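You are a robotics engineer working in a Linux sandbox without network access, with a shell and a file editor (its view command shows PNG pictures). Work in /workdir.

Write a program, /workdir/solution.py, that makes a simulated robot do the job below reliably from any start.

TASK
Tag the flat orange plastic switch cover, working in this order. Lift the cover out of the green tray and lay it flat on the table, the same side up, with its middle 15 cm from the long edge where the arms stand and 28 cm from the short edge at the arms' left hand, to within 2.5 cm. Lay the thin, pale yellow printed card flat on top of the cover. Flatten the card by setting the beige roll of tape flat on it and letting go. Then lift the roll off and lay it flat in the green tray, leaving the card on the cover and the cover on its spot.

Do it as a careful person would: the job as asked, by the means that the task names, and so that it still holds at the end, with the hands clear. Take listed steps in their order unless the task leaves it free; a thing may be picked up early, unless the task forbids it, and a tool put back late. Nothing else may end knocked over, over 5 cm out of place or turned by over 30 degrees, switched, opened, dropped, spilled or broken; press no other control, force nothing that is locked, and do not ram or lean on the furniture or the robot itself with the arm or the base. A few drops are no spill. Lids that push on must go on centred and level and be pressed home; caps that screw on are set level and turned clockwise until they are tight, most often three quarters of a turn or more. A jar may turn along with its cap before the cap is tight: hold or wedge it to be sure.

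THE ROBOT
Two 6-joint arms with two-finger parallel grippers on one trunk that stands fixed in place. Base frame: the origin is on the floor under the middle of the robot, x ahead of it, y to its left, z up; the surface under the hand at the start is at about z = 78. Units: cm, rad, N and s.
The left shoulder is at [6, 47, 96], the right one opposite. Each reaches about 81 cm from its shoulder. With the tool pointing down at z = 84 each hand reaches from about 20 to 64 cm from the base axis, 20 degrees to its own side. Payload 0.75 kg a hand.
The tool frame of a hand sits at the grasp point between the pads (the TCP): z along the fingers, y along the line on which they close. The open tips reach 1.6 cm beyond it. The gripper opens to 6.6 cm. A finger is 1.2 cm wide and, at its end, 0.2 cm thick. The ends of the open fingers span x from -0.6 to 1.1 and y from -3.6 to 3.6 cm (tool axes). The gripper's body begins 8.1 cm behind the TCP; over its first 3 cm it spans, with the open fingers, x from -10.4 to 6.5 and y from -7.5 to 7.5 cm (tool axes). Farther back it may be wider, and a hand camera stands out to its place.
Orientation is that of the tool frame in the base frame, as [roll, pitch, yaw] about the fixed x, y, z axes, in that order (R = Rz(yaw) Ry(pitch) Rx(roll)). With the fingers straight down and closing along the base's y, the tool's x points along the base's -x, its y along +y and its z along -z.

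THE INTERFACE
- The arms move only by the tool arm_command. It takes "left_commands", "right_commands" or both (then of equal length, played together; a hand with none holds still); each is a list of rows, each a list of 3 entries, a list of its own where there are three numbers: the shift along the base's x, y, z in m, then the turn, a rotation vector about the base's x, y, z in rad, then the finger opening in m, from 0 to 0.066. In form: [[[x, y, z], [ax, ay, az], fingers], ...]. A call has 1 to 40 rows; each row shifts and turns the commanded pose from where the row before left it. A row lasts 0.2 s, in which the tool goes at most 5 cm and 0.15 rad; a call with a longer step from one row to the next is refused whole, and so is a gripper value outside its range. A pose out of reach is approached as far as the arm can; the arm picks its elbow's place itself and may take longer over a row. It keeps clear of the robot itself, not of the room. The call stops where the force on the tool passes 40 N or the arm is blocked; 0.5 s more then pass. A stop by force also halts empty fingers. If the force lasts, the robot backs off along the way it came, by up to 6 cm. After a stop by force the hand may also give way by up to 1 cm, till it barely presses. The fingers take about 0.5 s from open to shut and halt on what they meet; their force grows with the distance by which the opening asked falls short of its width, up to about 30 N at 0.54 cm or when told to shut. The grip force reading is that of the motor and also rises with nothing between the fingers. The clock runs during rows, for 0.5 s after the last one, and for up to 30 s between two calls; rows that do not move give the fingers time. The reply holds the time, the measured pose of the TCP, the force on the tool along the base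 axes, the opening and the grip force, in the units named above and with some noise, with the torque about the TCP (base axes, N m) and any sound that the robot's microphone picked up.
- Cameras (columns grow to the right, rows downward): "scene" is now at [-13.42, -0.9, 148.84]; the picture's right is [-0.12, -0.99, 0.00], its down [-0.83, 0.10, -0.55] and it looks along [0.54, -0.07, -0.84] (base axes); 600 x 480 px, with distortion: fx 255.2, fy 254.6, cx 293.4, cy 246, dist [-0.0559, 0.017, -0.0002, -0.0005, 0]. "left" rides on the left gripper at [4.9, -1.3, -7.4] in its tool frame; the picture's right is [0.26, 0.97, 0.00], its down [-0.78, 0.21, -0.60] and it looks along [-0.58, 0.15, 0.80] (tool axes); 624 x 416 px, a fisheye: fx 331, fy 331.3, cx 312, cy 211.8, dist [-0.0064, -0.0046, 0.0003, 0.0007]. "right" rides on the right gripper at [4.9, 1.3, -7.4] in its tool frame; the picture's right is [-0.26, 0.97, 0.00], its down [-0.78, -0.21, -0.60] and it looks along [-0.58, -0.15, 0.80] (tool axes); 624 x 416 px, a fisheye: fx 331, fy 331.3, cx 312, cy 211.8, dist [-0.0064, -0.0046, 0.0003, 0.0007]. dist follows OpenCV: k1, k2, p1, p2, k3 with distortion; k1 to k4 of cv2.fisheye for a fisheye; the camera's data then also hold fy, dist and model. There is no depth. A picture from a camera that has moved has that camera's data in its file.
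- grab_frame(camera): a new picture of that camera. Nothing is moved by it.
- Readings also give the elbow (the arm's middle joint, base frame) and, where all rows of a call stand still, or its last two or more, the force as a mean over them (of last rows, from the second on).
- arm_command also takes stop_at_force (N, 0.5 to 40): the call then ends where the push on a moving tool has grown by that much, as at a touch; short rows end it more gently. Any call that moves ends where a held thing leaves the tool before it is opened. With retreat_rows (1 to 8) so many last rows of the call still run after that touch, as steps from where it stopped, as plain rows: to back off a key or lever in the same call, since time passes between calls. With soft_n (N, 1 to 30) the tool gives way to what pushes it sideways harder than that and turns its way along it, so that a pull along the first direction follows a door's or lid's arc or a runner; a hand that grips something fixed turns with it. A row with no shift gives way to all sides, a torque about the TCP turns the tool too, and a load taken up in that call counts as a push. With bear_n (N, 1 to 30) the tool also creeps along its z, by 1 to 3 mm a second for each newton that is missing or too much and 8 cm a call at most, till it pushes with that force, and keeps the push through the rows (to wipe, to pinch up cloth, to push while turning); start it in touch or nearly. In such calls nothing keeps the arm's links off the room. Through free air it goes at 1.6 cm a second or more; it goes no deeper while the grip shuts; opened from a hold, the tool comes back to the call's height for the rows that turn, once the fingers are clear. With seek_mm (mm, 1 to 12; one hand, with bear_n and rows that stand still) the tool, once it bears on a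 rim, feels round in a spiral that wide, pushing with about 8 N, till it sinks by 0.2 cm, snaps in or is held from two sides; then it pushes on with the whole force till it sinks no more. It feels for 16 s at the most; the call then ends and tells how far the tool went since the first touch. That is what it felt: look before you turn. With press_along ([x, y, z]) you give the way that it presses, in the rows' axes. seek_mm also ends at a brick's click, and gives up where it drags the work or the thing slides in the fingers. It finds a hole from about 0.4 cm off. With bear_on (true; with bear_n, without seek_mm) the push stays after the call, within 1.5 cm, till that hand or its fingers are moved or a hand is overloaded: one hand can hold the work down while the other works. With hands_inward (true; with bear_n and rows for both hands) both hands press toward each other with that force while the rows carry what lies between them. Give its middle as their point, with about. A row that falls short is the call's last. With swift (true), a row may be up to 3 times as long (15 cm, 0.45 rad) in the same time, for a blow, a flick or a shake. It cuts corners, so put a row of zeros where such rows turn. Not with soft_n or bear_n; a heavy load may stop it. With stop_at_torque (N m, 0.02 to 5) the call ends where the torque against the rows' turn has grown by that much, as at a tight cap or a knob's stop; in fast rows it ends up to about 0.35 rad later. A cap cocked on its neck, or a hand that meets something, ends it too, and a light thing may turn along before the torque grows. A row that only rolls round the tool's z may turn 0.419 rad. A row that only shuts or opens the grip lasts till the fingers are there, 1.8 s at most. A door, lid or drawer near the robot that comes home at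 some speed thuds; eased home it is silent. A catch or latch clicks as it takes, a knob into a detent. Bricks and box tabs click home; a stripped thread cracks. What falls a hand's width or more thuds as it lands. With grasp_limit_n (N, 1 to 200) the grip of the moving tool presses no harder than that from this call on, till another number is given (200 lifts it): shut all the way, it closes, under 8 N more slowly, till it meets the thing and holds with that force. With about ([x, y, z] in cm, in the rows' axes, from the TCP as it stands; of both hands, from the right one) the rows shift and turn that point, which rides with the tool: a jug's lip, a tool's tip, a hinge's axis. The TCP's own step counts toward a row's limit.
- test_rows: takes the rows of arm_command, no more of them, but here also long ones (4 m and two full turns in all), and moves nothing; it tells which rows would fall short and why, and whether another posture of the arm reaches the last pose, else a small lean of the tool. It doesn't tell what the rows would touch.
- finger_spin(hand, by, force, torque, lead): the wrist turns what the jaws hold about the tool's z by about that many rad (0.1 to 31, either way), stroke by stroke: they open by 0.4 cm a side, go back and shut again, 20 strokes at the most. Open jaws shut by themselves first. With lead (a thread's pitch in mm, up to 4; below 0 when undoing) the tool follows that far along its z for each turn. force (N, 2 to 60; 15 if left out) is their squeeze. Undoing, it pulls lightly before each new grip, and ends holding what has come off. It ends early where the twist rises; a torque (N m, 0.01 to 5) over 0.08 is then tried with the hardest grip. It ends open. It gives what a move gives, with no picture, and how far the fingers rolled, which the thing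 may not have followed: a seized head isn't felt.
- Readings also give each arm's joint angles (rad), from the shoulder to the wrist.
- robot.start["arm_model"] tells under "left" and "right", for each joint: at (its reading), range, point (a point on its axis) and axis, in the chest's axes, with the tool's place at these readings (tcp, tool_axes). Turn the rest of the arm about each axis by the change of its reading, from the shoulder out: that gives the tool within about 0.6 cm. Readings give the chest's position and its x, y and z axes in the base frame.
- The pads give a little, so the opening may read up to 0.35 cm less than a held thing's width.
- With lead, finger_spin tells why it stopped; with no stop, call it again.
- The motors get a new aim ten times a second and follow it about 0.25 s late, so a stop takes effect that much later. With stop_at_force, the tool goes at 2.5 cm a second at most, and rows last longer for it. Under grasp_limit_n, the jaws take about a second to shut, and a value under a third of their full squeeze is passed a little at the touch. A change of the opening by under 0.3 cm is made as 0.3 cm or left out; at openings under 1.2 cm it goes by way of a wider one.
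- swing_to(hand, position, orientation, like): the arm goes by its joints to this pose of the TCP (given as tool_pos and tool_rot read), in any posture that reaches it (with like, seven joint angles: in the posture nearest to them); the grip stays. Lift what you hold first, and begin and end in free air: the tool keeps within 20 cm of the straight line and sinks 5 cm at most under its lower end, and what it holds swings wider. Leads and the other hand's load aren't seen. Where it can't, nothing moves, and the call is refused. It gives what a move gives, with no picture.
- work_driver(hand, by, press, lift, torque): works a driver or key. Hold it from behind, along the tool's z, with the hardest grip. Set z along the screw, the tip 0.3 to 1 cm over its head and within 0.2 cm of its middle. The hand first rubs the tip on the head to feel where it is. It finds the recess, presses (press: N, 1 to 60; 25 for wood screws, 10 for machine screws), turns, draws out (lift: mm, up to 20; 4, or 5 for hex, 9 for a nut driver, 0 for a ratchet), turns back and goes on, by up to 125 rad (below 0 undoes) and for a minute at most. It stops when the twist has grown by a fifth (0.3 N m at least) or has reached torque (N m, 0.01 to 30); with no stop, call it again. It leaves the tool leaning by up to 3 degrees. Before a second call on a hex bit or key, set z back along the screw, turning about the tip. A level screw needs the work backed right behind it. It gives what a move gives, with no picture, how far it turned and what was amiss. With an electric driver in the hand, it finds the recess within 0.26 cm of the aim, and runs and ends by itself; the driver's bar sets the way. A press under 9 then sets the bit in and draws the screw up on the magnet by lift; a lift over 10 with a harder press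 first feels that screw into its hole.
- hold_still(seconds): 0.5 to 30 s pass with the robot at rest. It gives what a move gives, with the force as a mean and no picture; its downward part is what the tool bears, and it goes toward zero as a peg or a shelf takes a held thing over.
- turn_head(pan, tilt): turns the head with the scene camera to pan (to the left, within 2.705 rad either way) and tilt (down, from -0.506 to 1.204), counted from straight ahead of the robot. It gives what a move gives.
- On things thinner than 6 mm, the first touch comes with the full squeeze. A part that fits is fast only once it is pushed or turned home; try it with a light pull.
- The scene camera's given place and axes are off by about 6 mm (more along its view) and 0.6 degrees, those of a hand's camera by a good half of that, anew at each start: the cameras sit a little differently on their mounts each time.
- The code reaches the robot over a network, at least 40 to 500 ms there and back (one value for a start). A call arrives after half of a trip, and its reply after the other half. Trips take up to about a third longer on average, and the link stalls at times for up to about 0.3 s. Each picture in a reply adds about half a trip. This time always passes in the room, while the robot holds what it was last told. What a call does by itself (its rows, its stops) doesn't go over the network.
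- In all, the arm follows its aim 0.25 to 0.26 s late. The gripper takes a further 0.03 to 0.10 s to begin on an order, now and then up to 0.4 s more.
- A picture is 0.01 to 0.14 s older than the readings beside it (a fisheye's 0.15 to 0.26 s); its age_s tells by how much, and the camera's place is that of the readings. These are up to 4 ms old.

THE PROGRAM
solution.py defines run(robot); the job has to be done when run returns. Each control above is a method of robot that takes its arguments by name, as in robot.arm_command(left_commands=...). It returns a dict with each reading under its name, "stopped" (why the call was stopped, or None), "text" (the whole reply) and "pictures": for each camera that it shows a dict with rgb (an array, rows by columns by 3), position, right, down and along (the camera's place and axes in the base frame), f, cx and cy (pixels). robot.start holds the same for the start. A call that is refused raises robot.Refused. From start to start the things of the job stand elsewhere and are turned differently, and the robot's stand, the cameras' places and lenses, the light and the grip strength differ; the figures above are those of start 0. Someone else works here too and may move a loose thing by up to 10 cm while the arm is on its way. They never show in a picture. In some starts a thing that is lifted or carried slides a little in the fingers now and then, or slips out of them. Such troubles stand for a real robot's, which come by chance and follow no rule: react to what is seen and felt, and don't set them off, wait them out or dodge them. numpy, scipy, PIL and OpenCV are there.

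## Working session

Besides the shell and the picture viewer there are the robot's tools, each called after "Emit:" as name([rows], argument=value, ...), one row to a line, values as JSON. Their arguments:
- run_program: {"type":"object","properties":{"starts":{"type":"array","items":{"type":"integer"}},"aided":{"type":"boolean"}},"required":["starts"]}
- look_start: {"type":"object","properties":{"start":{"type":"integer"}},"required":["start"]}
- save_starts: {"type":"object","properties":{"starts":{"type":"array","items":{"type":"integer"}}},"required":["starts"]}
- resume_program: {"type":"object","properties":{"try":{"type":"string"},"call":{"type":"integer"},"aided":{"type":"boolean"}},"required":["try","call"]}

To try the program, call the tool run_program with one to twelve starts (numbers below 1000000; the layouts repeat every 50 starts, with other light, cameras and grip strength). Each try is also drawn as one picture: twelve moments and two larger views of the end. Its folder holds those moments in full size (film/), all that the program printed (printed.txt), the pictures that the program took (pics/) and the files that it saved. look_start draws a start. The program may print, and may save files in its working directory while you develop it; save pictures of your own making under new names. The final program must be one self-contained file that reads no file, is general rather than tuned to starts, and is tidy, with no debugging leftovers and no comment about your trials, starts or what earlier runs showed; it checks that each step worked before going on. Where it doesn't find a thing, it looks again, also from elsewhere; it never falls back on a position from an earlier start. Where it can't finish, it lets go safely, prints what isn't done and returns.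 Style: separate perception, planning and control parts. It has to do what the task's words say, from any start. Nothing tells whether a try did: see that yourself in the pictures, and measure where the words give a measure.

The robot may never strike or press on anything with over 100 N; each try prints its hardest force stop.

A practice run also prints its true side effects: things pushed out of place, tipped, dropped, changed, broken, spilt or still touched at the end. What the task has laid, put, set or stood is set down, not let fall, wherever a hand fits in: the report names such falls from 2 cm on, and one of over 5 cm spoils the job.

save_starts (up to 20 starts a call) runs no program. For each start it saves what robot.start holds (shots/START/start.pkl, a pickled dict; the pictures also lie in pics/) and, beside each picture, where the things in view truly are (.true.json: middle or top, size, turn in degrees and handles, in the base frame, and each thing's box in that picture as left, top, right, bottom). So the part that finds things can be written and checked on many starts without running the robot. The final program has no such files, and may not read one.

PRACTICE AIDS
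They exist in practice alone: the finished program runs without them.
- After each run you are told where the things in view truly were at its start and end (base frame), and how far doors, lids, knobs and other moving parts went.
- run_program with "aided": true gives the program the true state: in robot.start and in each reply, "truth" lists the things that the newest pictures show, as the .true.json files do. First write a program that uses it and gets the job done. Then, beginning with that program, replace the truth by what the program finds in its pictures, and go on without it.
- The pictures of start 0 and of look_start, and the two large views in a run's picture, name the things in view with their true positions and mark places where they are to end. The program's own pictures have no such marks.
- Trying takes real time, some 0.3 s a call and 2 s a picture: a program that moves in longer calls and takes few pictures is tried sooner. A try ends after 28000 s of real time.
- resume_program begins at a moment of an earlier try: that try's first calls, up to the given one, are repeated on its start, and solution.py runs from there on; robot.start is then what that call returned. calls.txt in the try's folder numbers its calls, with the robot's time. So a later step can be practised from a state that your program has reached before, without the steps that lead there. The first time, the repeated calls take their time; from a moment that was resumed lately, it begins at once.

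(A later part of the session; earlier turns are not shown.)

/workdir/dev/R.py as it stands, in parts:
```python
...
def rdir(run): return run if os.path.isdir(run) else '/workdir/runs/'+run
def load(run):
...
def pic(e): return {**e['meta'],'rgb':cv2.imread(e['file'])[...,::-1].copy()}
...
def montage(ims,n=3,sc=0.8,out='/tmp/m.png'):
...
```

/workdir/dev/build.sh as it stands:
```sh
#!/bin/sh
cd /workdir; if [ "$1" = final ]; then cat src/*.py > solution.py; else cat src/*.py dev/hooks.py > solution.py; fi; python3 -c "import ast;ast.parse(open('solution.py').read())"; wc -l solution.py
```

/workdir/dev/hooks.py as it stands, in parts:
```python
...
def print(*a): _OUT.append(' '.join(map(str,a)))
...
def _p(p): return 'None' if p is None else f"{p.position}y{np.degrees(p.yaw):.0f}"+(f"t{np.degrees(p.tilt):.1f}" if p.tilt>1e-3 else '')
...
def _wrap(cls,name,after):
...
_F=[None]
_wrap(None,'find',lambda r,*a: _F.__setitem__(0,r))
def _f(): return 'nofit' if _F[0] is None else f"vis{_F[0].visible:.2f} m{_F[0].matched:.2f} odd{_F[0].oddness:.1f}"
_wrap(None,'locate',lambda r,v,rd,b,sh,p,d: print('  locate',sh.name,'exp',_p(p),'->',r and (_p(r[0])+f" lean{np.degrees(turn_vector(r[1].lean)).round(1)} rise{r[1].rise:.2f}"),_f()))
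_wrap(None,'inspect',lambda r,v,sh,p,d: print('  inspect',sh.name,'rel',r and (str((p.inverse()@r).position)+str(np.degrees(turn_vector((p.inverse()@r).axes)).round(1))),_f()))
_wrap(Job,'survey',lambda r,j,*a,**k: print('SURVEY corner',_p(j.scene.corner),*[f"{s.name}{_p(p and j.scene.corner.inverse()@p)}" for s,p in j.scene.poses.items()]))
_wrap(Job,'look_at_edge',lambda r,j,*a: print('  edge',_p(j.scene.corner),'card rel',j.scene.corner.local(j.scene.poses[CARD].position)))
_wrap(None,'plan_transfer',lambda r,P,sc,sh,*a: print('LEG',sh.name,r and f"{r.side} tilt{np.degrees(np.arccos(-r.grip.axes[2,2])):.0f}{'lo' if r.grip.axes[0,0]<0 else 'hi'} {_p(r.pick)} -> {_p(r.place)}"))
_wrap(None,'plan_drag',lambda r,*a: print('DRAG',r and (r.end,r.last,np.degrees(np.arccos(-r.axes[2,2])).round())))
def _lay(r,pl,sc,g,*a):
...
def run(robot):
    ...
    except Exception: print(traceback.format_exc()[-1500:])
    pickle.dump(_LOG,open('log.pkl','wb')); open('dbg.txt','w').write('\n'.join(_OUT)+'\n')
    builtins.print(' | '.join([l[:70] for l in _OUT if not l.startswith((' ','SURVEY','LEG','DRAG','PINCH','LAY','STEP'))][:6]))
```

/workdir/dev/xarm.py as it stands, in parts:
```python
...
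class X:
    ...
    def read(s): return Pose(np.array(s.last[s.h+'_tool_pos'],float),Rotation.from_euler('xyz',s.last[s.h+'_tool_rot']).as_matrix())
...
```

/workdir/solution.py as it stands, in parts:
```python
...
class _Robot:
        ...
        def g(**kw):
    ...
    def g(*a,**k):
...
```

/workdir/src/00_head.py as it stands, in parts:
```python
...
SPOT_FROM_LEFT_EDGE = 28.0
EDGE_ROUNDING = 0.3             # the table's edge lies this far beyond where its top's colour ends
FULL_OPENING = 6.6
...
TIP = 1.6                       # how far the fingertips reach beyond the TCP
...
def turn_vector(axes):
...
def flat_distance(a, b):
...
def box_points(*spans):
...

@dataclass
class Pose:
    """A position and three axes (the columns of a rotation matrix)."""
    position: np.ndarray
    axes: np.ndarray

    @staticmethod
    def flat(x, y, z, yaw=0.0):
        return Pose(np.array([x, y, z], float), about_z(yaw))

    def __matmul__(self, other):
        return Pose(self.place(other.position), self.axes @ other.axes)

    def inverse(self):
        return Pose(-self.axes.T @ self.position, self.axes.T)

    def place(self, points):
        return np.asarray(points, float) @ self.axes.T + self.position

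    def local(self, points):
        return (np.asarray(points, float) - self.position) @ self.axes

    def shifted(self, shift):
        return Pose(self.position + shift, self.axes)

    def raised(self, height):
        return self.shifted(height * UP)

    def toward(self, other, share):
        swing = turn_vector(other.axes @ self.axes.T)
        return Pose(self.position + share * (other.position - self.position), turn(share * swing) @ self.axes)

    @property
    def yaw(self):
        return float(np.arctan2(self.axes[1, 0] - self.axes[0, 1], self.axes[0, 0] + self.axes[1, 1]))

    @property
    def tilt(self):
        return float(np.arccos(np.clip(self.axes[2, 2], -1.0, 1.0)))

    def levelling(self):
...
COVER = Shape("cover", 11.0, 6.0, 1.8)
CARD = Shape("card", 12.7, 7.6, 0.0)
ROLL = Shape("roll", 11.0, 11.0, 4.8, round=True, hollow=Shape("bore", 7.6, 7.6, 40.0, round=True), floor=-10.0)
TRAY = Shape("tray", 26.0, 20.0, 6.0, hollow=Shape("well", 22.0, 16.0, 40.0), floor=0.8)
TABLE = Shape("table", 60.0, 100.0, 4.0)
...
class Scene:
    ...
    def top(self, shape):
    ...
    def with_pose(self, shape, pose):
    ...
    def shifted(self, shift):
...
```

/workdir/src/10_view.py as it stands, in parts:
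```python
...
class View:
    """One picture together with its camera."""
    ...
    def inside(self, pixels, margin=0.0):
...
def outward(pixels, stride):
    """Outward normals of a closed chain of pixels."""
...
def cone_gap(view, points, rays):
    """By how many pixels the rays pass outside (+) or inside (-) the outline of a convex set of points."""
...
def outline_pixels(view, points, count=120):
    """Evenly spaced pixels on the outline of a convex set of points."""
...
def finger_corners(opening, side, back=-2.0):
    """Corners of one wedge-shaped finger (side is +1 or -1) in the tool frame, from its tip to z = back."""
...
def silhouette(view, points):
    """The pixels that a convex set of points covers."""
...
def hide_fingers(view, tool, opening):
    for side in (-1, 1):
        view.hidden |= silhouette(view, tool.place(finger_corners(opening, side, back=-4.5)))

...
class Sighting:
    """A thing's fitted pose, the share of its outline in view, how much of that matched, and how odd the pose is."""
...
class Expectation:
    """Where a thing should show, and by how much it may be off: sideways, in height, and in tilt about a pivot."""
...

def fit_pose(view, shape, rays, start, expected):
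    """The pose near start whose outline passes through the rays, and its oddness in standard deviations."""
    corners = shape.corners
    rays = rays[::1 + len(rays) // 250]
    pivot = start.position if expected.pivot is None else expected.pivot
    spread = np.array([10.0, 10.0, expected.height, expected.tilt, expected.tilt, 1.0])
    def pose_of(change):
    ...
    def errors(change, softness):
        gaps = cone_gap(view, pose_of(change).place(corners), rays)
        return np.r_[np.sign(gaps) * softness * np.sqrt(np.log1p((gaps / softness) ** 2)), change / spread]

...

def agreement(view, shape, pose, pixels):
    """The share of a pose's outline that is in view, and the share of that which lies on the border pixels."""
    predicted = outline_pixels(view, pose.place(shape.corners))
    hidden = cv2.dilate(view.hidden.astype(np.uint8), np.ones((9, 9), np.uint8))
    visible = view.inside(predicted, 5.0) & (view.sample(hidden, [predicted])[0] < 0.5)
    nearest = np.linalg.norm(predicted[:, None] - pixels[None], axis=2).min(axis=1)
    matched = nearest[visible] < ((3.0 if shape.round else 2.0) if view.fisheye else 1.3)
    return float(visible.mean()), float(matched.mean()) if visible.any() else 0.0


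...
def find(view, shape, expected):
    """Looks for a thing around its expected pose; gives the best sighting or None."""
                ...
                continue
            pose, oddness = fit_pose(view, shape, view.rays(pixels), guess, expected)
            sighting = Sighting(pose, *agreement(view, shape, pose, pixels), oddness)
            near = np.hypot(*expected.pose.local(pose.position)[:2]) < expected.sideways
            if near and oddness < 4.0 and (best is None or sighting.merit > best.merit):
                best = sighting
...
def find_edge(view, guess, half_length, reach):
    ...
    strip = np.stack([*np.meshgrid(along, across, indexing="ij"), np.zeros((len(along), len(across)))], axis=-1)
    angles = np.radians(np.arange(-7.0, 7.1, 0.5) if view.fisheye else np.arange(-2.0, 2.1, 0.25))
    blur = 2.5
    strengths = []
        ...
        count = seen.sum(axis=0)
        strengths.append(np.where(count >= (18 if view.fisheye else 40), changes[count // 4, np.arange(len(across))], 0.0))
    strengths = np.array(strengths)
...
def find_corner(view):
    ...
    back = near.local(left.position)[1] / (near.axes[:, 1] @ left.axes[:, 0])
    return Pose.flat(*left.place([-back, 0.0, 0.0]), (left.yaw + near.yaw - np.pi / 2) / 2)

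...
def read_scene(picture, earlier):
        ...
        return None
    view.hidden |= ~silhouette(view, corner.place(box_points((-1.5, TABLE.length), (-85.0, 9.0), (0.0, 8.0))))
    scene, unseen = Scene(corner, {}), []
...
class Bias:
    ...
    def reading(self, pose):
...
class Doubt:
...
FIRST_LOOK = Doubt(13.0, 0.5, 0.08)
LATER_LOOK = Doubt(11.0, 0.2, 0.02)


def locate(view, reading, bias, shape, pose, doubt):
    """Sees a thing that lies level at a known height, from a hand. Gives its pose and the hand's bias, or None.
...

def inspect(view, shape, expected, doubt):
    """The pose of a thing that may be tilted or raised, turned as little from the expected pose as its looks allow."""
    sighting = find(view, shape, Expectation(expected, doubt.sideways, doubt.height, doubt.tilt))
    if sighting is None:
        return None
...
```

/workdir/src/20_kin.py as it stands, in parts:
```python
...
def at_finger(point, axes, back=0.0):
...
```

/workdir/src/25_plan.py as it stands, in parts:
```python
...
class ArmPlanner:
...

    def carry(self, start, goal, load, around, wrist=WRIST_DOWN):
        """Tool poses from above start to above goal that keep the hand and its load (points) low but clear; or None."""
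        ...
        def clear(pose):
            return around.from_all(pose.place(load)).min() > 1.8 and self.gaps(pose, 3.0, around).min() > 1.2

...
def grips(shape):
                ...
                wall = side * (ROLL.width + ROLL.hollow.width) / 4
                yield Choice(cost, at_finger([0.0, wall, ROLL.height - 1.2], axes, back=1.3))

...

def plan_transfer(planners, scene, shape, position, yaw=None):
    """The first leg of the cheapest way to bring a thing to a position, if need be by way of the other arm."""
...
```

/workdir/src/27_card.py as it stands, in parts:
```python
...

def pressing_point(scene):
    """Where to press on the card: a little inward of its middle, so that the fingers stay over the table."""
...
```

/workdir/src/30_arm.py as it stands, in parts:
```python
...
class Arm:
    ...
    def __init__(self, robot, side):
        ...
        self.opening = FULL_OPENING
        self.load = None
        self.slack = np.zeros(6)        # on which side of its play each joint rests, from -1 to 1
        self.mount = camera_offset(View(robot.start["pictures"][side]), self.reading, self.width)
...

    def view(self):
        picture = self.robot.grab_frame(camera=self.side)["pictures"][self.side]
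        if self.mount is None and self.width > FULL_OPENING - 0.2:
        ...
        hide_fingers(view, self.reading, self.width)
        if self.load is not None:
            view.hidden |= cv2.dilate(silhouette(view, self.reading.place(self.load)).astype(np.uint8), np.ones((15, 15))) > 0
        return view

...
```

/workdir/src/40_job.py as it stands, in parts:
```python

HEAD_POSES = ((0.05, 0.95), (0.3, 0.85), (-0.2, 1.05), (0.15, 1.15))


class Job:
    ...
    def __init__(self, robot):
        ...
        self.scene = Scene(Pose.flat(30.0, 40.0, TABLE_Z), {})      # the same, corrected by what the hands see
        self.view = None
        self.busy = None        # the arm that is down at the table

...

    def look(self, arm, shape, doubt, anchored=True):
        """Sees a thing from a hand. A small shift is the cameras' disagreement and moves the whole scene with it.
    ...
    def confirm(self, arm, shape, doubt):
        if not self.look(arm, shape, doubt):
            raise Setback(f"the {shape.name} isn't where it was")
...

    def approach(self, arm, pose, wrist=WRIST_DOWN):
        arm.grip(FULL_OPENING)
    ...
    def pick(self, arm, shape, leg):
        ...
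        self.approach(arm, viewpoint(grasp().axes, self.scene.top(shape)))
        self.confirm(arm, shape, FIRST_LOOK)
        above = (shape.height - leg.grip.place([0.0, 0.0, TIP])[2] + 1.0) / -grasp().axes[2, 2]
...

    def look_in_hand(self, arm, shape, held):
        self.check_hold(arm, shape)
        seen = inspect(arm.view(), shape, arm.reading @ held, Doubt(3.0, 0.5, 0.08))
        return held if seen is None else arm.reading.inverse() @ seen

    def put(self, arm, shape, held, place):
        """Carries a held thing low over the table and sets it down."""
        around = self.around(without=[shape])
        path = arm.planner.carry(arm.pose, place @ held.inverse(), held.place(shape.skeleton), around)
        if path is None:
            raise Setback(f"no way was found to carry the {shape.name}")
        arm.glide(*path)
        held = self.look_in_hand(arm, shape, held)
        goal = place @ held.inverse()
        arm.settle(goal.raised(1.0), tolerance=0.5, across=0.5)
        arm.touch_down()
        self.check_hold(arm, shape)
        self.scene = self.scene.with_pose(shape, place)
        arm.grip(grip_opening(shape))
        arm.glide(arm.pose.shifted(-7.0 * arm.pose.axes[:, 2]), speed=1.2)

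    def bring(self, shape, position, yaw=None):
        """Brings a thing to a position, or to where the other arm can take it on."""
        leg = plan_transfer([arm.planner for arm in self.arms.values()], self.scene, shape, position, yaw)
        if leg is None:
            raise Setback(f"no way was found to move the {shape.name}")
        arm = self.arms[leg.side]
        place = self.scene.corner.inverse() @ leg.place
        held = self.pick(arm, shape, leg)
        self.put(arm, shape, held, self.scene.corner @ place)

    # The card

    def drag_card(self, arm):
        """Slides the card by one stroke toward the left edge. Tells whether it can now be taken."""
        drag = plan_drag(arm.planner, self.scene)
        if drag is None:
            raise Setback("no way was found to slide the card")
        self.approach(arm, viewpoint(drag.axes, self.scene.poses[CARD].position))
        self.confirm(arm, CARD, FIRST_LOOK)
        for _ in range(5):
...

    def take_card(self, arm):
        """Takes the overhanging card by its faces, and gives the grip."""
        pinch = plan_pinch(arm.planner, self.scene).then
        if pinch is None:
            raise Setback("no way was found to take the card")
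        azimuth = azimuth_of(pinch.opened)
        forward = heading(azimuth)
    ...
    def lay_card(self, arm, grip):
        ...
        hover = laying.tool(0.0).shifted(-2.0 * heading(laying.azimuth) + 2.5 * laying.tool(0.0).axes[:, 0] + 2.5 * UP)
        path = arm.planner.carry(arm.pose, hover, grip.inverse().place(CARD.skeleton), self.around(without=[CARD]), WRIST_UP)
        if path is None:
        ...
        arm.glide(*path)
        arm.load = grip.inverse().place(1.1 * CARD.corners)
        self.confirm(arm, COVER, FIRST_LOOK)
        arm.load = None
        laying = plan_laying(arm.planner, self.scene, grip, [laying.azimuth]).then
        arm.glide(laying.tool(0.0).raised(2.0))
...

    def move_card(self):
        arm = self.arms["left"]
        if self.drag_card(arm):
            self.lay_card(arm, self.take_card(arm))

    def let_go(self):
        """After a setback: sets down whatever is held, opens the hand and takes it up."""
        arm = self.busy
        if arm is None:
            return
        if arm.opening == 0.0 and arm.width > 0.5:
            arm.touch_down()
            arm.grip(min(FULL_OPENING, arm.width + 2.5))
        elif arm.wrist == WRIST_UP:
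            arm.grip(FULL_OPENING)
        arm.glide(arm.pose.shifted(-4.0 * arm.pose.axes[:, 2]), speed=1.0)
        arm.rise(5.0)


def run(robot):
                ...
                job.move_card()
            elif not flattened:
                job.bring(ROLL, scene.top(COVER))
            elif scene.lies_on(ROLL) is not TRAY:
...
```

```bash
cd /workdir; python3 - <<'E'
p='src/10_view.py'; s=open(p).read()
# joint fit of several outlines
s=s.replace('''def fit_pose(view, shape, rays, start, expected):
    """The pose near start whose outline passes through the rays, and its oddness in standard deviations."""
    corners = shape.corners
    rays = rays[::1 + len(rays) // 250]
''','''def fit_pose(view, outlines, start, expected):
    """The pose near start whose outlines (points, pixels) pass through their pixels, and its oddness in deviations."""
    outlines = [(points, view.rays(pixels[::1 + len(pixels) // 150])) for points, pixels in outlines if len(pixels)]
''')
s=s.replace('''        gaps = cone_gap(view, pose_of(change).place(corners), rays)
''','''        gaps = np.concatenate([cone_gap(view, pose_of(change).place(points), rays) for points, rays in outlines])
''')
s=s.replace('''def agreement(view, shape, pose, pixels):
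    """The share of a pose's outline that is in view, and the share of that which lies on the border pixels."""
    predicted = outline_pixels(view, pose.place(shape.corners))
    hidden = cv2.dilate(view.hidden.astype(np.uint8), np.ones((9, 9), np.uint8))
    visible = view.inside(predicted, 5.0) & (view.sample(hidden, [predicted])[0] < 0.5)
    nearest = np.linalg.norm(predicted[:, None] - pixels[None], axis=2).min(axis=1)
    matched = nearest[visible] < ((3.0 if shape.round else 2.0) if view.fisheye else 1.3)
    return float(visible.mean()), float(matched.mean()) if visible.any() else 0.0
''','''def agreement(view, outlines, pose):
    """The share of a pose's outlines that is in view, and the share of that which lies on their pixels."""
    visible, matched = [], []
    for points, pixels in outlines:
        predicted = outline_pixels(view, pose.place(points))
        visible.append(view.shows(predicted[None])[0])
        nearest = np.linalg.norm(predicted[:, None] - pixels[None], axis=2).min(axis=1, initial=np.inf)
        matched.append(nearest[visible[-1]] < (2.5 if view.fisheye else 1.3))
    return float(np.mean(visible)), float(np.concatenate(matched).mean()) if np.any(visible) else 0.0


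def bore_pixels(view, rim, reach):
    """Where the roll's bright top meets its bore, searched for so many pixels around the points of a rim."""
    pixels = outline_pixels(view, rim, 200)
    lines = pixels[:, None] + np.arange(-reach, reach, 0.5)[:, None] * outward(pixels, 2)[:, None]
    rises = gaussian_filter1d(view.sample(view.logs[..., 0], lines), 2.0, axis=1, order=1) * view.shows(lines)
    return lines[np.arange(len(lines)), rises.argmax(axis=1)][rises.max(axis=1) > 0.012]


def match(view, shape, pixels, guess, expected):
    """Fits a thing to its border pixels; seen from close by, the rim of the roll's bore is fitted as well."""
    outlines = [(shape.corners, pixels)]
    pose, oddness = fit_pose(view, outlines, guess, expected)
    if shape is ROLL and view.fisheye:
        rim = ROLL.hollow.rim(ROLL.height)
        for reach in (25.0, 8.0):
            outlines[1:] = [(rim, bore_pixels(view, pose.place(rim), reach))]
            pose, oddness = fit_pose(view, outlines, guess, expected)
    return Sighting(pose, *agreement(view, outlines, pose), oddness)
''')
s=s.replace('''            pose, oddness = fit_pose(view, shape, view.rays(pixels), guess, expected)
            sighting = Sighting(pose, *agreement(view, shape, pose, pixels), oddness)
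            near = np.hypot(*expected.pose.local(pose.position)[:2]) < expected.sideways
            if near and oddness < 4.0 and''','''            sighting = match(view, shape, pixels, guess, expected)
            near = np.hypot(*expected.pose.local(sighting.pose.position)[:2]) < expected.sideways
            if near and sighting.oddness < 4.0 and''')
s=s.replace('''    @staticmethod
    def sample(image, pixels):''','''    def hide(self, region, margin=0):
        self.hidden |= cv2.dilate(region.astype(np.uint8), np.ones((2 * margin + 1,) * 2, np.uint8)) > 0

    def shows(self, pixels):
        """Which pixels (a two-dimensional array) are well inside the picture and well away from what's hidden."""
        hidden = cv2.dilate(self.hidden.astype(np.uint8), np.ones((9, 9), np.uint8))
        return self.inside(pixels, 5.0) & (self.sample(hidden, pixels) < 0.5)

    @staticmethod
    def sample(image, pixels):''')
s=s.replace("        view.hidden |= silhouette(view, tool.place(finger_corners(opening, side, back=-4.5)))","        view.hide(silhouette(view, tool.place(finger_corners(opening, side, back=-4.5))))")
s=s.replace("    view.hidden |= ~silhouette(view, corner.place(box_points((-1.5, TABLE.length), (-85.0, 9.0), (0.0, 8.0))))","    view.hide(~silhouette(view, corner.place(box_points((-1.5, TABLE.length), (-85.0, 9.0), (0.0, 8.0)))))")
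s=s.replace("    return Pose.flat(*left.place([-back, 0.0, 0.0]), (left.yaw","    return Pose.flat(*left.place([-back, EDGE_ROUNDING, 0.0]), (left.yaw")
s=s.replace('''    angles = np.radians(np.arange(-7.0, 7.1, 0.5) if view.fisheye else np.arange(-2.0, 2.1, 0.25))
''','''    angles = np.radians(np.arange(-2.0, 2.1, 0.25))
''').replace("count >= (18 if view.fisheye else 40)","count >= 40")
s=s.replace('''def inspect(view, shape, expected, doubt):
    """The pose of a thing that may be tilted or raised, turned as little from the expected pose as its looks allow."""
    sighting = find(view, shape, Expectation(expected, doubt.sideways, doubt.height, doubt.tilt))
''','''def inspect(view, shape, expected, doubt, pivot=None):
    """The pose of a thing that may be tilted or raised, turned as little from the expected pose as its looks allow."""
    sighting = find(view, shape, Expectation(expected, doubt.sideways, doubt.height, doubt.tilt, pivot))
''')
s=s.replace('''LATER_LOOK = Doubt(11.0, 0.2, 0.02)
''','''LATER_LOOK = Doubt(11.0, 0.2, 0.02)
IN_HAND = Doubt(4.0, 1.2, 0.15)
LEVEL = Doubt(12.0, 0.01, 0.001)
''')
open(p,'w').write(s)

p='src/00_head.py'; s=open(p).read()
s=s.replace("EDGE_ROUNDING = 0.3 ","EDGE_ROUNDING = 0.2 ")
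open(p,'w').write(s)

p='src/25_plan.py'; s=open(p).read()
s=s.replace('''    def carry(self, start, goal, load, around, wrist=WRIST_DOWN):''','''    def carry(self, start, goal, load, around, clearance, wrist=WRIST_DOWN):''')
s=s.replace("min() > 1.8 and self.gaps(pose, 3.0, around).min() > 1.2","min() > clearance and self.gaps(pose, 3.0, around).min() > 1.2")
s=s.replace("yield Choice(cost, at_finger([0.0, wall, ROLL.height - 1.2], axes, back=1.3))","yield Choice(cost, at_finger([0.0, wall, ROLL.height - 2.0], axes, back=1.6))")
s=s.replace('''def plan_transfer(''','''def landing(planner, around, shape, held, leg, position):
    """The tool pose that sets a held thing down at a position, as level as the arm can."""
    place = Pose(position, leg.place.axes)
    for share in (0.0, 0.5, 1.0):
        axes = (place @ held.inverse()).toward(place @ leg.grip, share).axes
        tool = Pose(position - axes @ held.position, axes)
        tool = tool.raised(position[2] - (tool @ held).place(shape.corners)[:, 2].min())
        if planner.cost(tool, grip_opening(shape), around) < np.inf:
            break
    return tool


def plan_transfer(''')
open(p,'w').write(s)

p='src/27_card.py'; s=open(p).read()
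a=s.index("def pressing_point(scene):")
s=s[:a]+'''@dataclass
class Stroke:
    """The shut fingertips press on the card at a point (from its middle) with these tool axes and slide it by a shift."""
    point: np.ndarray
    shift: np.ndarray
    axes: np.ndarray


def plan_stroke(planner, scene, point, shift):
    hand = finger_axes(planner, Surroundings(scene, without=[CARD], close=[COVER]), scene.poses[CARD].position + point, shift)
    return Choice(0.5 * hand.cost, then=Stroke(point, shift, hand.then))


def plan_drag(planner, scene):
    """The next straight stroke that slides the card toward a place at the left edge where it can be taken."""
    card = scene.poses[CARD]
    start = scene.corner.local(card.position)
    around = Surroundings(scene, without=[CARD])
    present_gap = around.from_things(card.place(CARD.skeleton)).min()
    inward = scene.corner.axes @ [-1.0, -1.5, 0.0]      # pressing here keeps the fingers over the table

    def passable(a, b):
        shifts = (np.linspace(a, b, 12) - start) @ scene.corner.axes.T
        points = (card.place(CARD.skeleton) + shifts[:, None]).reshape(-1, 3)
        return around.from_things(points).min() > min(0.5, present_gap - 0.1)

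    best = Choice(np.inf)
    for x in sorted({start[0], *np.arange(10.0, 40.0, 4.0)}, key=lambda x: abs(x - start[0])):
        goal = np.array([x, overhang_goal(scene), start[2]])
        detours = [np.array([far, start[1], start[2]]) for far in (x, x + 6.0, x - 6.0)]
        via = next((v for v in [goal] + detours if passable(start, v) and passable(v, goal)), None)
        if via is None:
            continue
        cost = 0.15 * (flat_distance(start, via) + flat_distance(via, goal)) + (0.0 if via is goal else 3.0)
        if cost + 7.0 > best.cost:
            continue
        later = scene.with_pose(CARD, card.shifted(scene.corner.axes @ (goal - start)))
        cost += plan_pinch(planner, later, np.radians([-90, -75, -60, -45, -30])).cost
        if cost < best.cost:
            stroke = plan_stroke(planner, scene, inward, scene.corner.axes @ (via - start))
            best = cheapest([best, Choice(cost + stroke.cost, then=stroke.then)])
    return best
'''
open(p,'w').write(s)

p='src/30_arm.py'; s=open(p).read()
s=s.replace('''    def view(self):
''','''    def view(self, load=None):
        """A picture from the hand, with the fingers and a load (points in the tool frame) marked as hidden."""
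''')
s=s.replace('''        if self.load is not None:
            view.hidden |= cv2.dilate(silhouette(view, self.reading.place(self.load)).astype(np.uint8), np.ones((15, 15))) > 0
''','''        if load is not None:
            view.hide(silhouette(view, self.reading.place(load)), margin=7)
''').replace("        self.load = None\n","")
open(p,'w').write(s)

p='src/40_job.py'; s=open(p).read()
s=s.replace("        self.view = None\n","")
a=s.index("    def look(self, arm, shape, doubt, anchored=True):"); b=s.index("    def approach(")
s=s[:a]+'''    def glance(self, shape, expected):
        """Where the head now sees a level thing, or None if it's too much hidden."""
        return inspect(View(self.robot.grab_frame(camera="scene")["pictures"]["scene"]), shape, expected, LEVEL)

    def check_unmoved(self, shape):
        seen = self.glance(shape, self.surveyed.poses[shape])
        if seen is not None and flat_distance(seen.position, self.surveyed.poses[shape].position) > 1.0:
            raise Setback(f"the {shape.name} has been moved")

    def look(self, arm, shape, doubt, load=None):
        """Sees a thing from a hand. A small shift is the cameras' disagreement and moves the whole scene with it."""
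        found = locate(arm.view(load), arm.reading, arm.planner.bias, shape, self.scene.poses[shape], doubt)
        if found is None:
            raise Setback(f"the {arm.side} hand doesn't see the {shape.name}")
        pose, arm.planner.bias = found
        shift = pose.position - self.scene.poses[shape].position
        if np.linalg.norm(shift) > (4.0 if doubt is FIRST_LOOK else 1.8):
            raise Setback(f"the {shape.name} isn't where it was")
        self.scene = self.scene.shifted(shift).with_pose(shape, pose)

'''+s[b:]
s=s.replace("self.confirm(","self.look(")
a=s.index("    def look_in_hand("); b=s.index("    def take_card(")
s=s[:a]+'''    def look_in_hand(self, arm, shape, held):
        self.check_hold(arm, shape)
        seen = inspect(arm.view(), shape, arm.reading @ held, IN_HAND, arm.reading.place([0.0, 0.0, TIP]))
        return held if seen is None else arm.reading.inverse() @ seen

    def put(self, arm, shape, held, leg):
        """Carries a held thing in stages, looking whether it has slid in the fingers, and sets it down."""
        def around():
            return self.around(without=[shape], close=[COVER, CARD])

        def goal():
            return landing(arm.planner, around(), shape, held, leg, self.scene.corner.place(target))

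        target = self.surveyed.corner.local(leg.place.position)
        for _ in range(14):
            path = arm.planner.carry(arm.pose, goal(), held.place(shape.skeleton), around(), CLEARANCE[shape])
            if path is None:
                raise Setback(f"no way was found to carry the {shape.name}")
            stage = path[:1] if path[0].position[2] - arm.pose.position[2] > 1.1 else path[:7]
            arm.glide(*stage)
            held = self.look_in_hand(arm, shape, held)
            if len(stage) == len(path):
                break
        believed = arm.pose @ held
        seen = self.glance(shape, believed.shifted(self.surveyed.corner.position - self.scene.corner.position))
        if seen is not None:
            self.scene = self.surveyed.shifted((believed.position - seen.position) * [1.0, 1.0, 0.0])
        arm.settle(goal().raised(1.2), tolerance=0.5, across=0.5)
        arm.touch_down()
        self.check_hold(arm, shape)
        self.scene = self.scene.with_pose(shape, Pose(self.scene.corner.place(target), leg.place.axes))
        arm.grip(grip_opening(shape))
        arm.glide(arm.pose.shifted(-7.0 * arm.pose.axes[:, 2]), speed=1.2)

    def bring(self, shape, position, yaw=None):
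        """Brings a thing to a position, or to where the other arm can take it on."""
        leg = plan_transfer([arm.planner for arm in self.arms.values()], self.scene, shape, position, yaw)
        if leg is None:
            raise Setback(f"no way was found to move the {shape.name}")
        arm = self.arms[leg.side]
        self.put(arm, shape, self.pick(arm, shape, leg), leg)

    # The card

    def slide_card(self, arm, stroke):
        self.approach(arm, viewpoint(stroke.axes, self.scene.poses[CARD].position))
        self.look(arm, CARD, FIRST_LOOK)
        tool = at_finger(self.scene.poses[CARD].position + stroke.point, stroke.axes)
        arm.glide(tool.raised(3.5), openings=[0.0])
        arm.settle(tool.raised(1.0), tolerance=0.5, across=0.5)
        arm.touch_down()
        self.check_unmoved(CARD)
        arm.rub(stroke.shift)
        arm.rise(5.0)

'''+s[b:]
s=s.replace('''    def take_card(self, arm):
        """Takes the overhanging card by its faces, and gives the grip."""
        pinch = plan_pinch(arm.planner, self.scene).then
        if pinch is None:
            raise Setback("no way was found to take the card")
''','''    def take_card(self, arm, pinch):
        """Takes the overhanging card by its faces, and gives the grip."""
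''')
s=s.replace("self.around(without=[CARD]), WRIST_UP)","self.around(without=[CARD]), CLEARANCE[CARD], WRIST_UP)")
s=s.replace('''        arm.load = grip.inverse().place(1.1 * CARD.corners)
        self.look(arm, COVER, FIRST_LOOK)
        arm.load = None
''','''        self.look(arm, COVER, FIRST_LOOK, load=grip.inverse().place(1.1 * CARD.corners))
''')
a=s.index("    def move_card(self):"); b=s.index("    def let_go(self):")
s=s[:a]+'''    def move_card(self):
        """Takes the card and lays it on the cover if it stands out far enough; else slides it toward the edge."""
        arm = self.arms["left"]
        pinch, drag = plan_pinch(arm.planner, self.scene), plan_drag(arm.planner, self.scene)
        if pinch.cost < drag.cost + 1.0:
            self.lay_card(arm, self.take_card(arm, pinch.then))
        elif drag.cost < np.inf:
            self.slide_card(arm, drag.then)
        else:
            raise Setback("no way was found to get at the card")

    def centre_card(self):
        shift = (self.scene.top(COVER) - self.scene.poses[CARD].position) * [1.0, 1.0, 0.0]
        arm, stroke = min(((arm, plan_stroke(arm.planner, self.scene, 0.5 * shift, shift)) for arm in self.arms.values()),
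                          key=lambda pair: pair[1].cost)
        self.slide_card(arm, stroke.then)

'''+s[b:]
s=s.replace('''            elif not flattened:
''','''            elif not flattened and flat_distance(card.position, cover.position) > 1.2:
                job.centre_card()
            elif not flattened:
''')
s=s.replace('''(0.15, 1.15))
''','''(0.15, 1.15))
CLEARANCE = {COVER: 2.5, CARD: 2.0, ROLL: 3.8}      # kept around a carried thing, which may slide in the fingers
''')
open(p,'w').write(s)

p='dev/hooks.py'; s=open(p).read()
s=s.replace("_wrap(None,'find',lambda r,*a: _F.__setitem__(0,r))","""_FINDS=[]
def _raw(p): return (p.position,p.axes)
def _fd(r,v,sh,e):
    _F[0]=r; _FINDS.append((_N[0],sh.name,_raw(v.camera),np.packbits(v.hidden),_raw(e.pose),e.sideways,e.height,e.tilt,e.pivot,r and _raw(r.pose)))
_wrap(None,'find',_fd)""")
s=s.replace("lambda r,v,sh,p,d: print('  inspect'","lambda r,v,sh,p,d,*a: print('  inspect'")
s=s.replace("_wrap(Job,'look_at_edge',lambda r,j,*a: print('  edge',_p(j.scene.corner),'card rel',j.scene.corner.local(j.scene.poses[CARD].position)))\n","")
s=s.replace("print('DRAG',r and (r.end,r.last,np.degrees(np.arccos(-r.axes[2,2])).round()))","print('DRAG',round(r.cost,1),r.then and (r.then.shift,np.degrees(np.arccos(-r.then.axes[2,2])).round()))")
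s=s.replace("pickle.dump(_LOG,open('log.pkl','wb'));","pickle.dump(_LOG,open('log.pkl','wb')); pickle.dump(_FINDS,open('finds.pkl','wb'));")
open(p,'w').write(s)
E
dev/build.sh
```

```text
1593 solution.py
```

Emit:
run_program(starts=[1,3,4,5], aided=true)

```text
start 1: the program ran to its end; ended at 308 s after 170 calls; force stops 0; side effects: none; picture: runs/011_start1/film.png
truly, at the start (base frame, cm): blank switch cover middle [45.0, -39.3, 79.7], turned 0.0 degrees; moulder table top [50.0, -30.0, 78.0], turned 0.0 degrees; head route card middle [58.6, 14.2, 78.0], turned -90.0 degrees; tape roll middle [35.6, 3.9, 80.4], turned 37.0 degrees; moulder good tray top [45.0, -39.3, 78.8], turned 0.0 degrees; moulder good tray middle [45.0, -39.3, 81.0], turned 0.0 degrees
truly, at the end (base frame, cm): blank switch cover middle [44.0, -10.2, 78.9], turned -64.0 degrees; moulder table top [50.0, -30.0, 78.0], turned 0.0 degrees; head route card middle [43.6, -6.0, 79.8], turned -7.0 degrees; tape roll middle [35.6, 3.9, 80.4], turned 37.0 degrees; moulder good tray top [45.0, -39.3, 78.8], turned 0.0 degrees; moulder good tray middle [45.0, -39.3, 81.0], turned 0.0 degrees
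Setback: the right hand doesn't see the card | Setback: the right hand doesn't see the card | Setback: the right hand doesn't see the card | Setback: the right hand doesn't see the card | Setback: the right hand doesn't see the card | Setback: the right hand doesn't see the card

start 3: the program ran to its end; ended at 337 s after 206 calls; force stops 0; side effects: none; picture: runs/011_start3/film.png
truly, at the start (base frame, cm): blank switch cover middle [41.9, -30.0, 79.7], turned 0.0 degrees; moulder table top [50.0, -25.0, 78.0], turned 0.0 degrees; head route card middle [57.7, 18.3, 78.0], turned -43.0 degrees; tape roll middle [35.7, 14.7, 80.4], turned -13.0 degrees; moulder good tray top [41.9, -30.0, 78.8], turned 0.0 degrees; moulder good tray middle [41.9, -30.0, 81.0], turned 0.0 degrees; measuring jug middle [44.9, -55.0, 85.2], turned 90.0 degrees
truly, at the end (base frame, cm): blank switch cover middle [43.7, -2.8, 78.9], turned 18.0 degrees; moulder table top [50.0, -25.0, 78.0], turned 0.0 degrees; head route card middle [46.3, -1.8, 79.8], turned 25.0 degrees; tape roll middle [47.2, -1.2, 82.2], turned -19.0 degrees; moulder good tray top [41.9, -30.0, 78.8], turned 0.0 degrees; measuring jug middle [44.9, -55.0, 85.2], turned 90.0 degrees
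Setback: the left hand doesn't see the card | Setback: the left hand doesn't see the card | Setback: the left hand doesn't see the card | Setback: the left hand doesn't see the roll | Setback: the left hand doesn't see the roll | Setback: the left hand doesn't see the roll

start 4: the program ran to its end; ended at 360 s after 182 calls; force stops 0; side effects: none; picture: runs/011_start4/film.png
truly, at the start (base frame, cm): blank switch cover middle [52.2, -35.0, 79.7], turned 0.0 degrees; moulder table top [50.0, -30.0, 78.0], turned 0.0 degrees; head route card middle [61.8, 15.0, 78.0], turned -9.0 degrees; tape roll middle [40.2, 9.4, 80.4], turned 128.0 degrees; moulder good tray top [52.2, -35.0, 78.8], turned 0.0 degrees; moulder good tray middle [52.2, -35.0, 81.0], turned 0.0 degrees
truly, at the end (base frame, cm): blank switch cover middle [44.9, -8.0, 78.9], turned 32.0 degrees; moulder table top [50.0, -30.0, 78.0], turned 0.0 degrees; head route card middle [62.0, 18.5, 78.0], turned -9.0 degrees; tape roll middle [40.2, 9.4, 80.4], turned 128.0 degrees; moulder good tray top [52.2, -35.0, 78.8], turned 0.0 degrees; measuring jug middle [55.2, -60.0, 85.2], turned 90.0 degrees; moulder good tray middle [52.2, -35.0, 81.0], turned 0.0 degrees
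Setback: the left hand doesn't see the card | Setback: the left hand doesn't see the card | Setback: the left hand doesn't see the card | Setback: the left hand doesn't see the card | Setback: the left hand doesn't see the card | Setback: the left hand doesn't see the card

start 5: the program ran to its end; ended at 185 s after 129 calls; force stops 0; side effects: none; picture: runs/011_start5/film.png
truly, at the start (base frame, cm): blank switch cover middle [47.5, -30.0, 79.7], turned 0.0 degrees; moulder table top [50.0, -25.0, 78.0], turned 0.0 degrees; head route card middle [60.4, 19.2, 78.0], turned 171.0 degrees; tape roll middle [41.5, 9.0, 80.4], turned -179.0 degrees; moulder good tray top [47.5, -30.0, 78.8], turned 0.0 degrees; moulder good tray middle [47.5, -30.0, 81.0], turned 0.0 degrees; measuring jug middle [50.5, -55.0, 85.2], turned 90.0 degrees
truly, at the end (base frame, cm): blank switch cover middle [47.5, -30.0, 79.7], turned 0.0 degrees; moulder table top [50.0, -25.0, 78.0], turned 0.0 degrees; head route card middle [60.4, 19.2, 78.0], turned 171.0 degrees; tape roll middle [41.5, 9.0, 80.4], turned -179.0 degrees; moulder good tray top [47.5, -30.0, 78.8], turned 0.0 degrees; moulder good tray middle [47.5, -30.0, 81.0], turned 0.0 degrees; measuring jug middle [50.5, -55.0, 85.2], turned 90.0 degrees
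Setback: the right hand doesn't see the cover | Setback: the right hand doesn't see the cover | Setback: the right hand doesn't see the cover | Setback: the right hand doesn't see the cover | Setback: the right hand doesn't see the cover | Setback: the right hand doesn't see the cover
```

```bash
cd /workdir; cat > dev/fr.py <<'E'
# replays logged finds: fr.py list RUNGLOB... | fr.py show cols scale run:n,n ...
exec(open('/workdir/dev/R.py').read().split("if __name__")[0])
from multiprocessing import Pool
SH={s.name:s for s in (COVER,CARD,ROLL,TRAY)}
def cases(run):
    P=load(run)
    for n,name,cam,hid,ep,sw,h,t,piv,res in pickle.load(open(rdir(run)+'/finds.pkl','rb')):
        if n not in P: continue
        def mk(n=n,cam=cam,hid=hid):
            v=View(pic(P[n])); v.camera=Pose(*cam)
            old=np.unpackbits(hid)[:v.hidden.size].reshape(v.hidden.shape)>0
            if v.fisheye:
                r=P[n]['reply']; side=P[n]['camera']
            v.hidden=old
            return v
        yield n,SH[name],mk,Expectation(Pose(*ep),sw,h,t,piv),res and Pose(*res),P[n]
def draw(im,v,sh,pose,col):
    for pts in [sh.corners]+([ROLL.hollow.rim(ROLL.height)] if sh is ROLL else []):
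        for x,y in outline_pixels(v,pose.place(pts),160): cv2.circle(im,(int(round(x)),int(round(y))),0,col,-1)
def allfits(v,sh,e):
    got=[]; g=globals(); m=g['match']
    def spy(*a): r=m(*a); got.append((r,a[2])); return r
    g['match']=spy
    try: r=find(v,sh,e)
    finally: g['match']=m
    return r,got
def desc(s,e):
    rel=e.pose.inverse()@s.pose
    return f"vis{s.visible:.2f} m{s.matched:.2f} odd{s.oddness:.1f} d{rel.position.round(1)} r{np.degrees(turn_vector(rel.axes)).round(0)}"
def one(a):
    run,thr=a; out=[]; tot=0
    for n,sh,mk,e,res,E in cases(run):
        if E['camera']=='scene' and e.sideways!=LEVEL.sideways: continue
        tot+=1; r,got=allfits(mk(),sh,e)
        if r is None or r.matched<thr or r.oddness>2.5:
            b=max(got,key=lambda x:x[0].merit)[0] if got else None
            out.append(f"{os.path.basename(run)}:{n} {E['camera'][0]} {sh.name} t{e.tilt} "+('OK '+desc(r,e) if r else 'NONE '+(desc(b,e) if b else '')))
    return tot,out
if __name__=='__main__':
    if sys.argv[1]=='list':
        runs=sorted(sum([glob.glob('/workdir/runs/'+a) for a in sys.argv[3:]],[])); T=0;B=0
        with Pool(2) as p:
            for t,o in p.map(one,[(r,float(sys.argv[2])) for r in runs]):
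                T+=t;B+=len(o)
                if o: print('\n'.join(o))
        print(B,'of',T)
    else:
        ims=[]
        for a in sys.argv[4:]:
            run,ns=a.split(':'); ns=[int(n) for n in ns.split(',')]
            for n,sh,mk,e,res,E in cases(run):
                if n not in ns or (E['camera']=='scene' and e.sideways!=LEVEL.sideways): continue
                v=mk(); im=cv2.imread(E['file']); r,got=allfits(v,sh,e)
                im[v.hidden]=im[v.hidden]//2+np.array([60,0,0],np.uint8)
                draw(im,v,sh,e.pose,(255,255,0))
                if got:
                    b,px=max(got,key=lambda x:x[0].merit)
                    for x,y in px: im[int(np.clip(round(y),0,v.rows-1)),int(np.clip(round(x),0,v.columns-1))]=(255,0,255)
                    draw(im,v,sh,b.pose,(0,255,0) if r else (0,0,255)); print(run,n,sh.name,'OK' if r else 'NONE',desc(b,e))
                ims.append((f'{run[-7:]}:{n}',im))
        montage(ims,int(sys.argv[2]),float(sys.argv[3]))
E
python3 dev/fr.py list 0.85 '011*' | awk '{k=$1; sub(/:.*/,"",k); if (c[k $3 $5]++<4) print}'
```

```text
011_start1:7 r cover t0.08 OK vis1.00 m0.82 odd0.4 d[ 0.1 -0.3  0.1] r[ 1. -1. -1.]
011_start1:18 r cover t0.15 NONE vis0.62 m0.48 odd0.0 d[-0.   0.1  0. ] r[-0.  0. -0.]
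011_start1:20 r cover t0.15 NONE vis0.62 m0.47 odd0.0 d[ 0.   0.1 -0. ] r[-0.  0.  0.]
011_start1:22 r cover t0.15 NONE vis0.62 m0.47 odd0.0 d[-0.   0.1  0. ] r[-0.  0.  0.]
011_start1:34 l card t0.08 OK vis0.78 m0.77 odd0.0 d[-0.4 -0.2  0. ] r[ 0.  0. -0.]
011_start1:39 s card t0.001 NONE vis0.64 m0.62 odd0.0 d[-2.8 -2.8 -0. ] r[ -0.  -0. -91.]
011_start1:52 l card t0.08 OK vis0.87 m0.74 odd0.8 d[0.3 0.6 0.8] r[ 0. -3. -1.]
011_start1:54 l card t0.02 OK vis0.94 m0.79 odd1.0 d[ 0.8 -0.7 -0. ] r[-1.  0. -3.]
011_start1:72 r card t0.08 NONE vis0.88 m0.59 odd0.0 d[ 0.   0.1 -0. ] r[-0.  0. -2.]
011_start1:80 r card t0.08 NONE vis0.88 m0.58 odd0.0 d[0.  0.1 0. ] r[ 0.  0. -2.]
011_start1:88 r card t0.08 NONE vis0.89 m0.59 odd0.0 d[ 0.   0.2 -0. ] r[-0.  0. -2.]
011_start3:24 s cover t0.001 OK vis0.76 m0.73 odd0.0 d[-0.1 -1.  -0. ] r[-0.  0. -9.]
011_start3:40 s card t0.001 OK vis0.78 m0.84 odd0.0 d[ 0.2 -0.1  0. ] r[-0. -0. -1.]
011_start3:54 l card t0.02 NONE vis0.87 m0.56 odd0.1 d[-0.8  0.1  0. ] r[-0. -0.  0.]
011_start3:63 l card t0.08 NONE vis1.00 m0.60 odd0.5 d[ 4.3 16.  -0.3] r[-2. -0. 25.]
011_start3:72 l card t0.08 NONE vis0.64 m0.69 odd1.2 d[-0.9 -4.6 -0.1] r[-5.  3. -4.]
011_start3:83 l card t0.02 OK vis0.86 m0.76 odd0.1 d[-0.5  0.1  0. ] r[-0. -0. -0.]
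011_start3:89 l cover t0.08 OK vis0.65 m0.77 odd2.5 d[ 2.9 -0.2  2.1] r[-4. -7.  6.]
011_start3:100 r card t0.08 OK vis0.85 m0.75 odd0.0 d[-0.9  0.4 -0. ] r[ 0.  0. -1.]
011_start3:105 s card t0.001 NONE vis1.00 m0.36 odd0.0 d[0.9 5.  0. ] r[ -0.   0. -12.]
011_start3:118 l roll t0.08 NONE vis0.78 m0.11 odd1.9 d[-4.4  0.3 -0.6] r[ 7.  3. 13.]
011_start3:129 l roll t0.02 NONE vis0.63 m0.61 odd0.7 d[-0.2 -0.2 -0. ] r[-0.  1. -1.]
011_start3:140 l roll t0.02 NONE vis0.65 m0.69 odd0.5 d[-0.  -0.2  0. ] r[-0.  1.  2.]
011_start3:153 l roll t0.02 NONE vis0.63 m0.62 odd0.8 d[-0.1 -0.1 -0.2] r[0. 1. 4.]
011_start3:164 l roll t0.02 OK vis0.62 m0.85 odd1.2 d[-0.1 -0.3 -0. ] r[-0.  1. -1.]
011_start3:173 s roll t0.001 OK vis0.81 m0.70 odd0.0 d[-2.2  0.3 -0. ] r[-0.  0. 24.]
011_start4:7 r cover t0.08 OK vis1.00 m0.73 odd0.2 d[ 0.6 -0.3  0. ] r[ 1. -0.  3.]
011_start4:13 r cover t0.02 OK vis0.71 m0.73 odd0.1 d[-0.2 -0.  -0. ] r[ 0. -0. -0.]
011_start4:17 r cover t0.15 NONE vis0.59 m0.62 odd0.2 d[-0.1  0.   0.1] r[ 1.  1. -1.]
011_start4:19 r cover t0.15 NONE vis0.58 m0.69 odd0.2 d[-0.1  0.   0.2] r[ 1.  1. -1.]
011_start4:21 r cover t0.15 OK vis0.60 m0.78 odd0.3 d[-0.1 -0.1 -0. ] r[ 0. -2.  1.]
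011_start4:40 s card t0.001 NONE vis0.67 m0.55 odd0.0 d[ 0.1 -0.2  0. ] r[ 0. -0.  0.]
011_start4:53 l card t0.08 OK vis0.84 m0.74 odd0.1 d[-2.8 -2.  -0.1] r[0. 1. 1.]
011_start4:56 l card t0.02 NONE vis0.77 m0.64 odd0.1 d[-0.8  0.3 -0. ] r[0. 0. 3.]
011_start4:65 l card t0.08 OK vis0.79 m0.77 odd0.1 d[-3.  -1.8 -0. ] r[0. 0. 2.]
011_start4:67 l card t0.02 NONE vis0.29 m0.97 odd0.4 d[ 4.  16.3  0.1] r[ 0. -0. 11.]
011_start4:76 l card t0.08 NONE vis1.00 m0.63 odd0.4 d[15.  12.3 -0.3] r[ 2.  1. 13.]
011_start4:121 l card t0.08 OK vis0.79 m0.72 odd0.1 d[-2.9 -1.9 -0.1] r[0. 0. 2.]
011_start4:159 l card t0.08 OK vis0.79 m0.76 odd0.1 d[-3.  -1.9 -0.1] r[0. 0. 2.]
011_start5:7 r cover t0.08 NONE vis1.00 m0.52 odd1.0 d[-1.2  0.4  0.1] r[ 4.  0. -3.]
011_start5:15 r cover t0.08 NONE vis1.00 m0.52 odd0.9 d[-1.2  0.4  0.1] r[ 4. -0. -3.]
011_start5:23 r cover t0.08 NONE vis1.00 m0.52 odd0.8 d[-1.3  0.4  0.1] r[ 4.  1. -3.]
011_start5:31 r cover t0.08 NONE vis1.00 m0.52 odd0.9 d[-1.2  0.4  0.1] r[ 4.  0. -3.]
79 of 101
```

```bash
cd /workdir; python3 dev/fr.py show 2 1.2 011_start5:7 011_start1:72,39 011_start4:76; grep -n "def border" -B2 -A8 src/10_view.py; grep -n "def shows" -A4 src/10_view.py
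```

```text
011_start5 7 cover NONE vis1.00 m0.52 odd1.0 d[-1.2  0.4  0.1] r[ 4.  0. -3.]
011_start1 39 card NONE vis0.64 m0.62 odd0.0 d[-2.8 -2.8 -0. ] r[ -0.  -0. -91.]
011_start1 72 card NONE vis0.88 m0.59 odd0.0 d[ 0.   0.1 -0. ] r[-0.  0. -2.]
011_start4 76 card NONE vis1.00 m0.63 odd0.4 d[15.  12.3 -0.3] r[ 2.  1. 13.]
99-
100-
101:def border(view, contour):
102-    """Sub-pixel points of a contour, without those at the picture's edge or next to the robot."""
103-    pixels = contour[:, 0].astype(float)
104-    normals = outward(pixels, 3)
105-    pixels += 0.5 * normals
106-    beyond = pixels[:, None] + np.array([1.0, 2.5, 4.0])[:, None] * normals[:, None]
107-    keep = view.inside(pixels, 4.0) & (view.sample(view.hidden, beyond).max(axis=1) < 0.5)
108-    return (pixels + np.clip(edge_shift(view, pixels, normals), -1.2, 2.0)[:, None] * normals)[keep]
109-
51:    def shows(self, pixels):
52-        """Which pixels (a two-dimensional array) are well inside the picture and well away from what's hidden."""
53-        hidden = cv2.dilate(self.hidden.astype(np.uint8), np.ones((9, 9), np.uint8))
54-        return self.inside(pixels, 5.0) & (self.sample(hidden, pixels) < 0.5)
55-
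--
369:def shows_card(view, pose):
370-    """Whether the part of the picture where a card in this pose would be is mostly pale yellow."""
371-    red, green, blue = np.moveaxis(view.logs, 2, 0)
372-    region = silhouette(view, pose.place(CARD.corners))
373-    near = cv2.dilate(region.astype(np.uint8), np.ones((31, 31), np.uint8)) > 0
```

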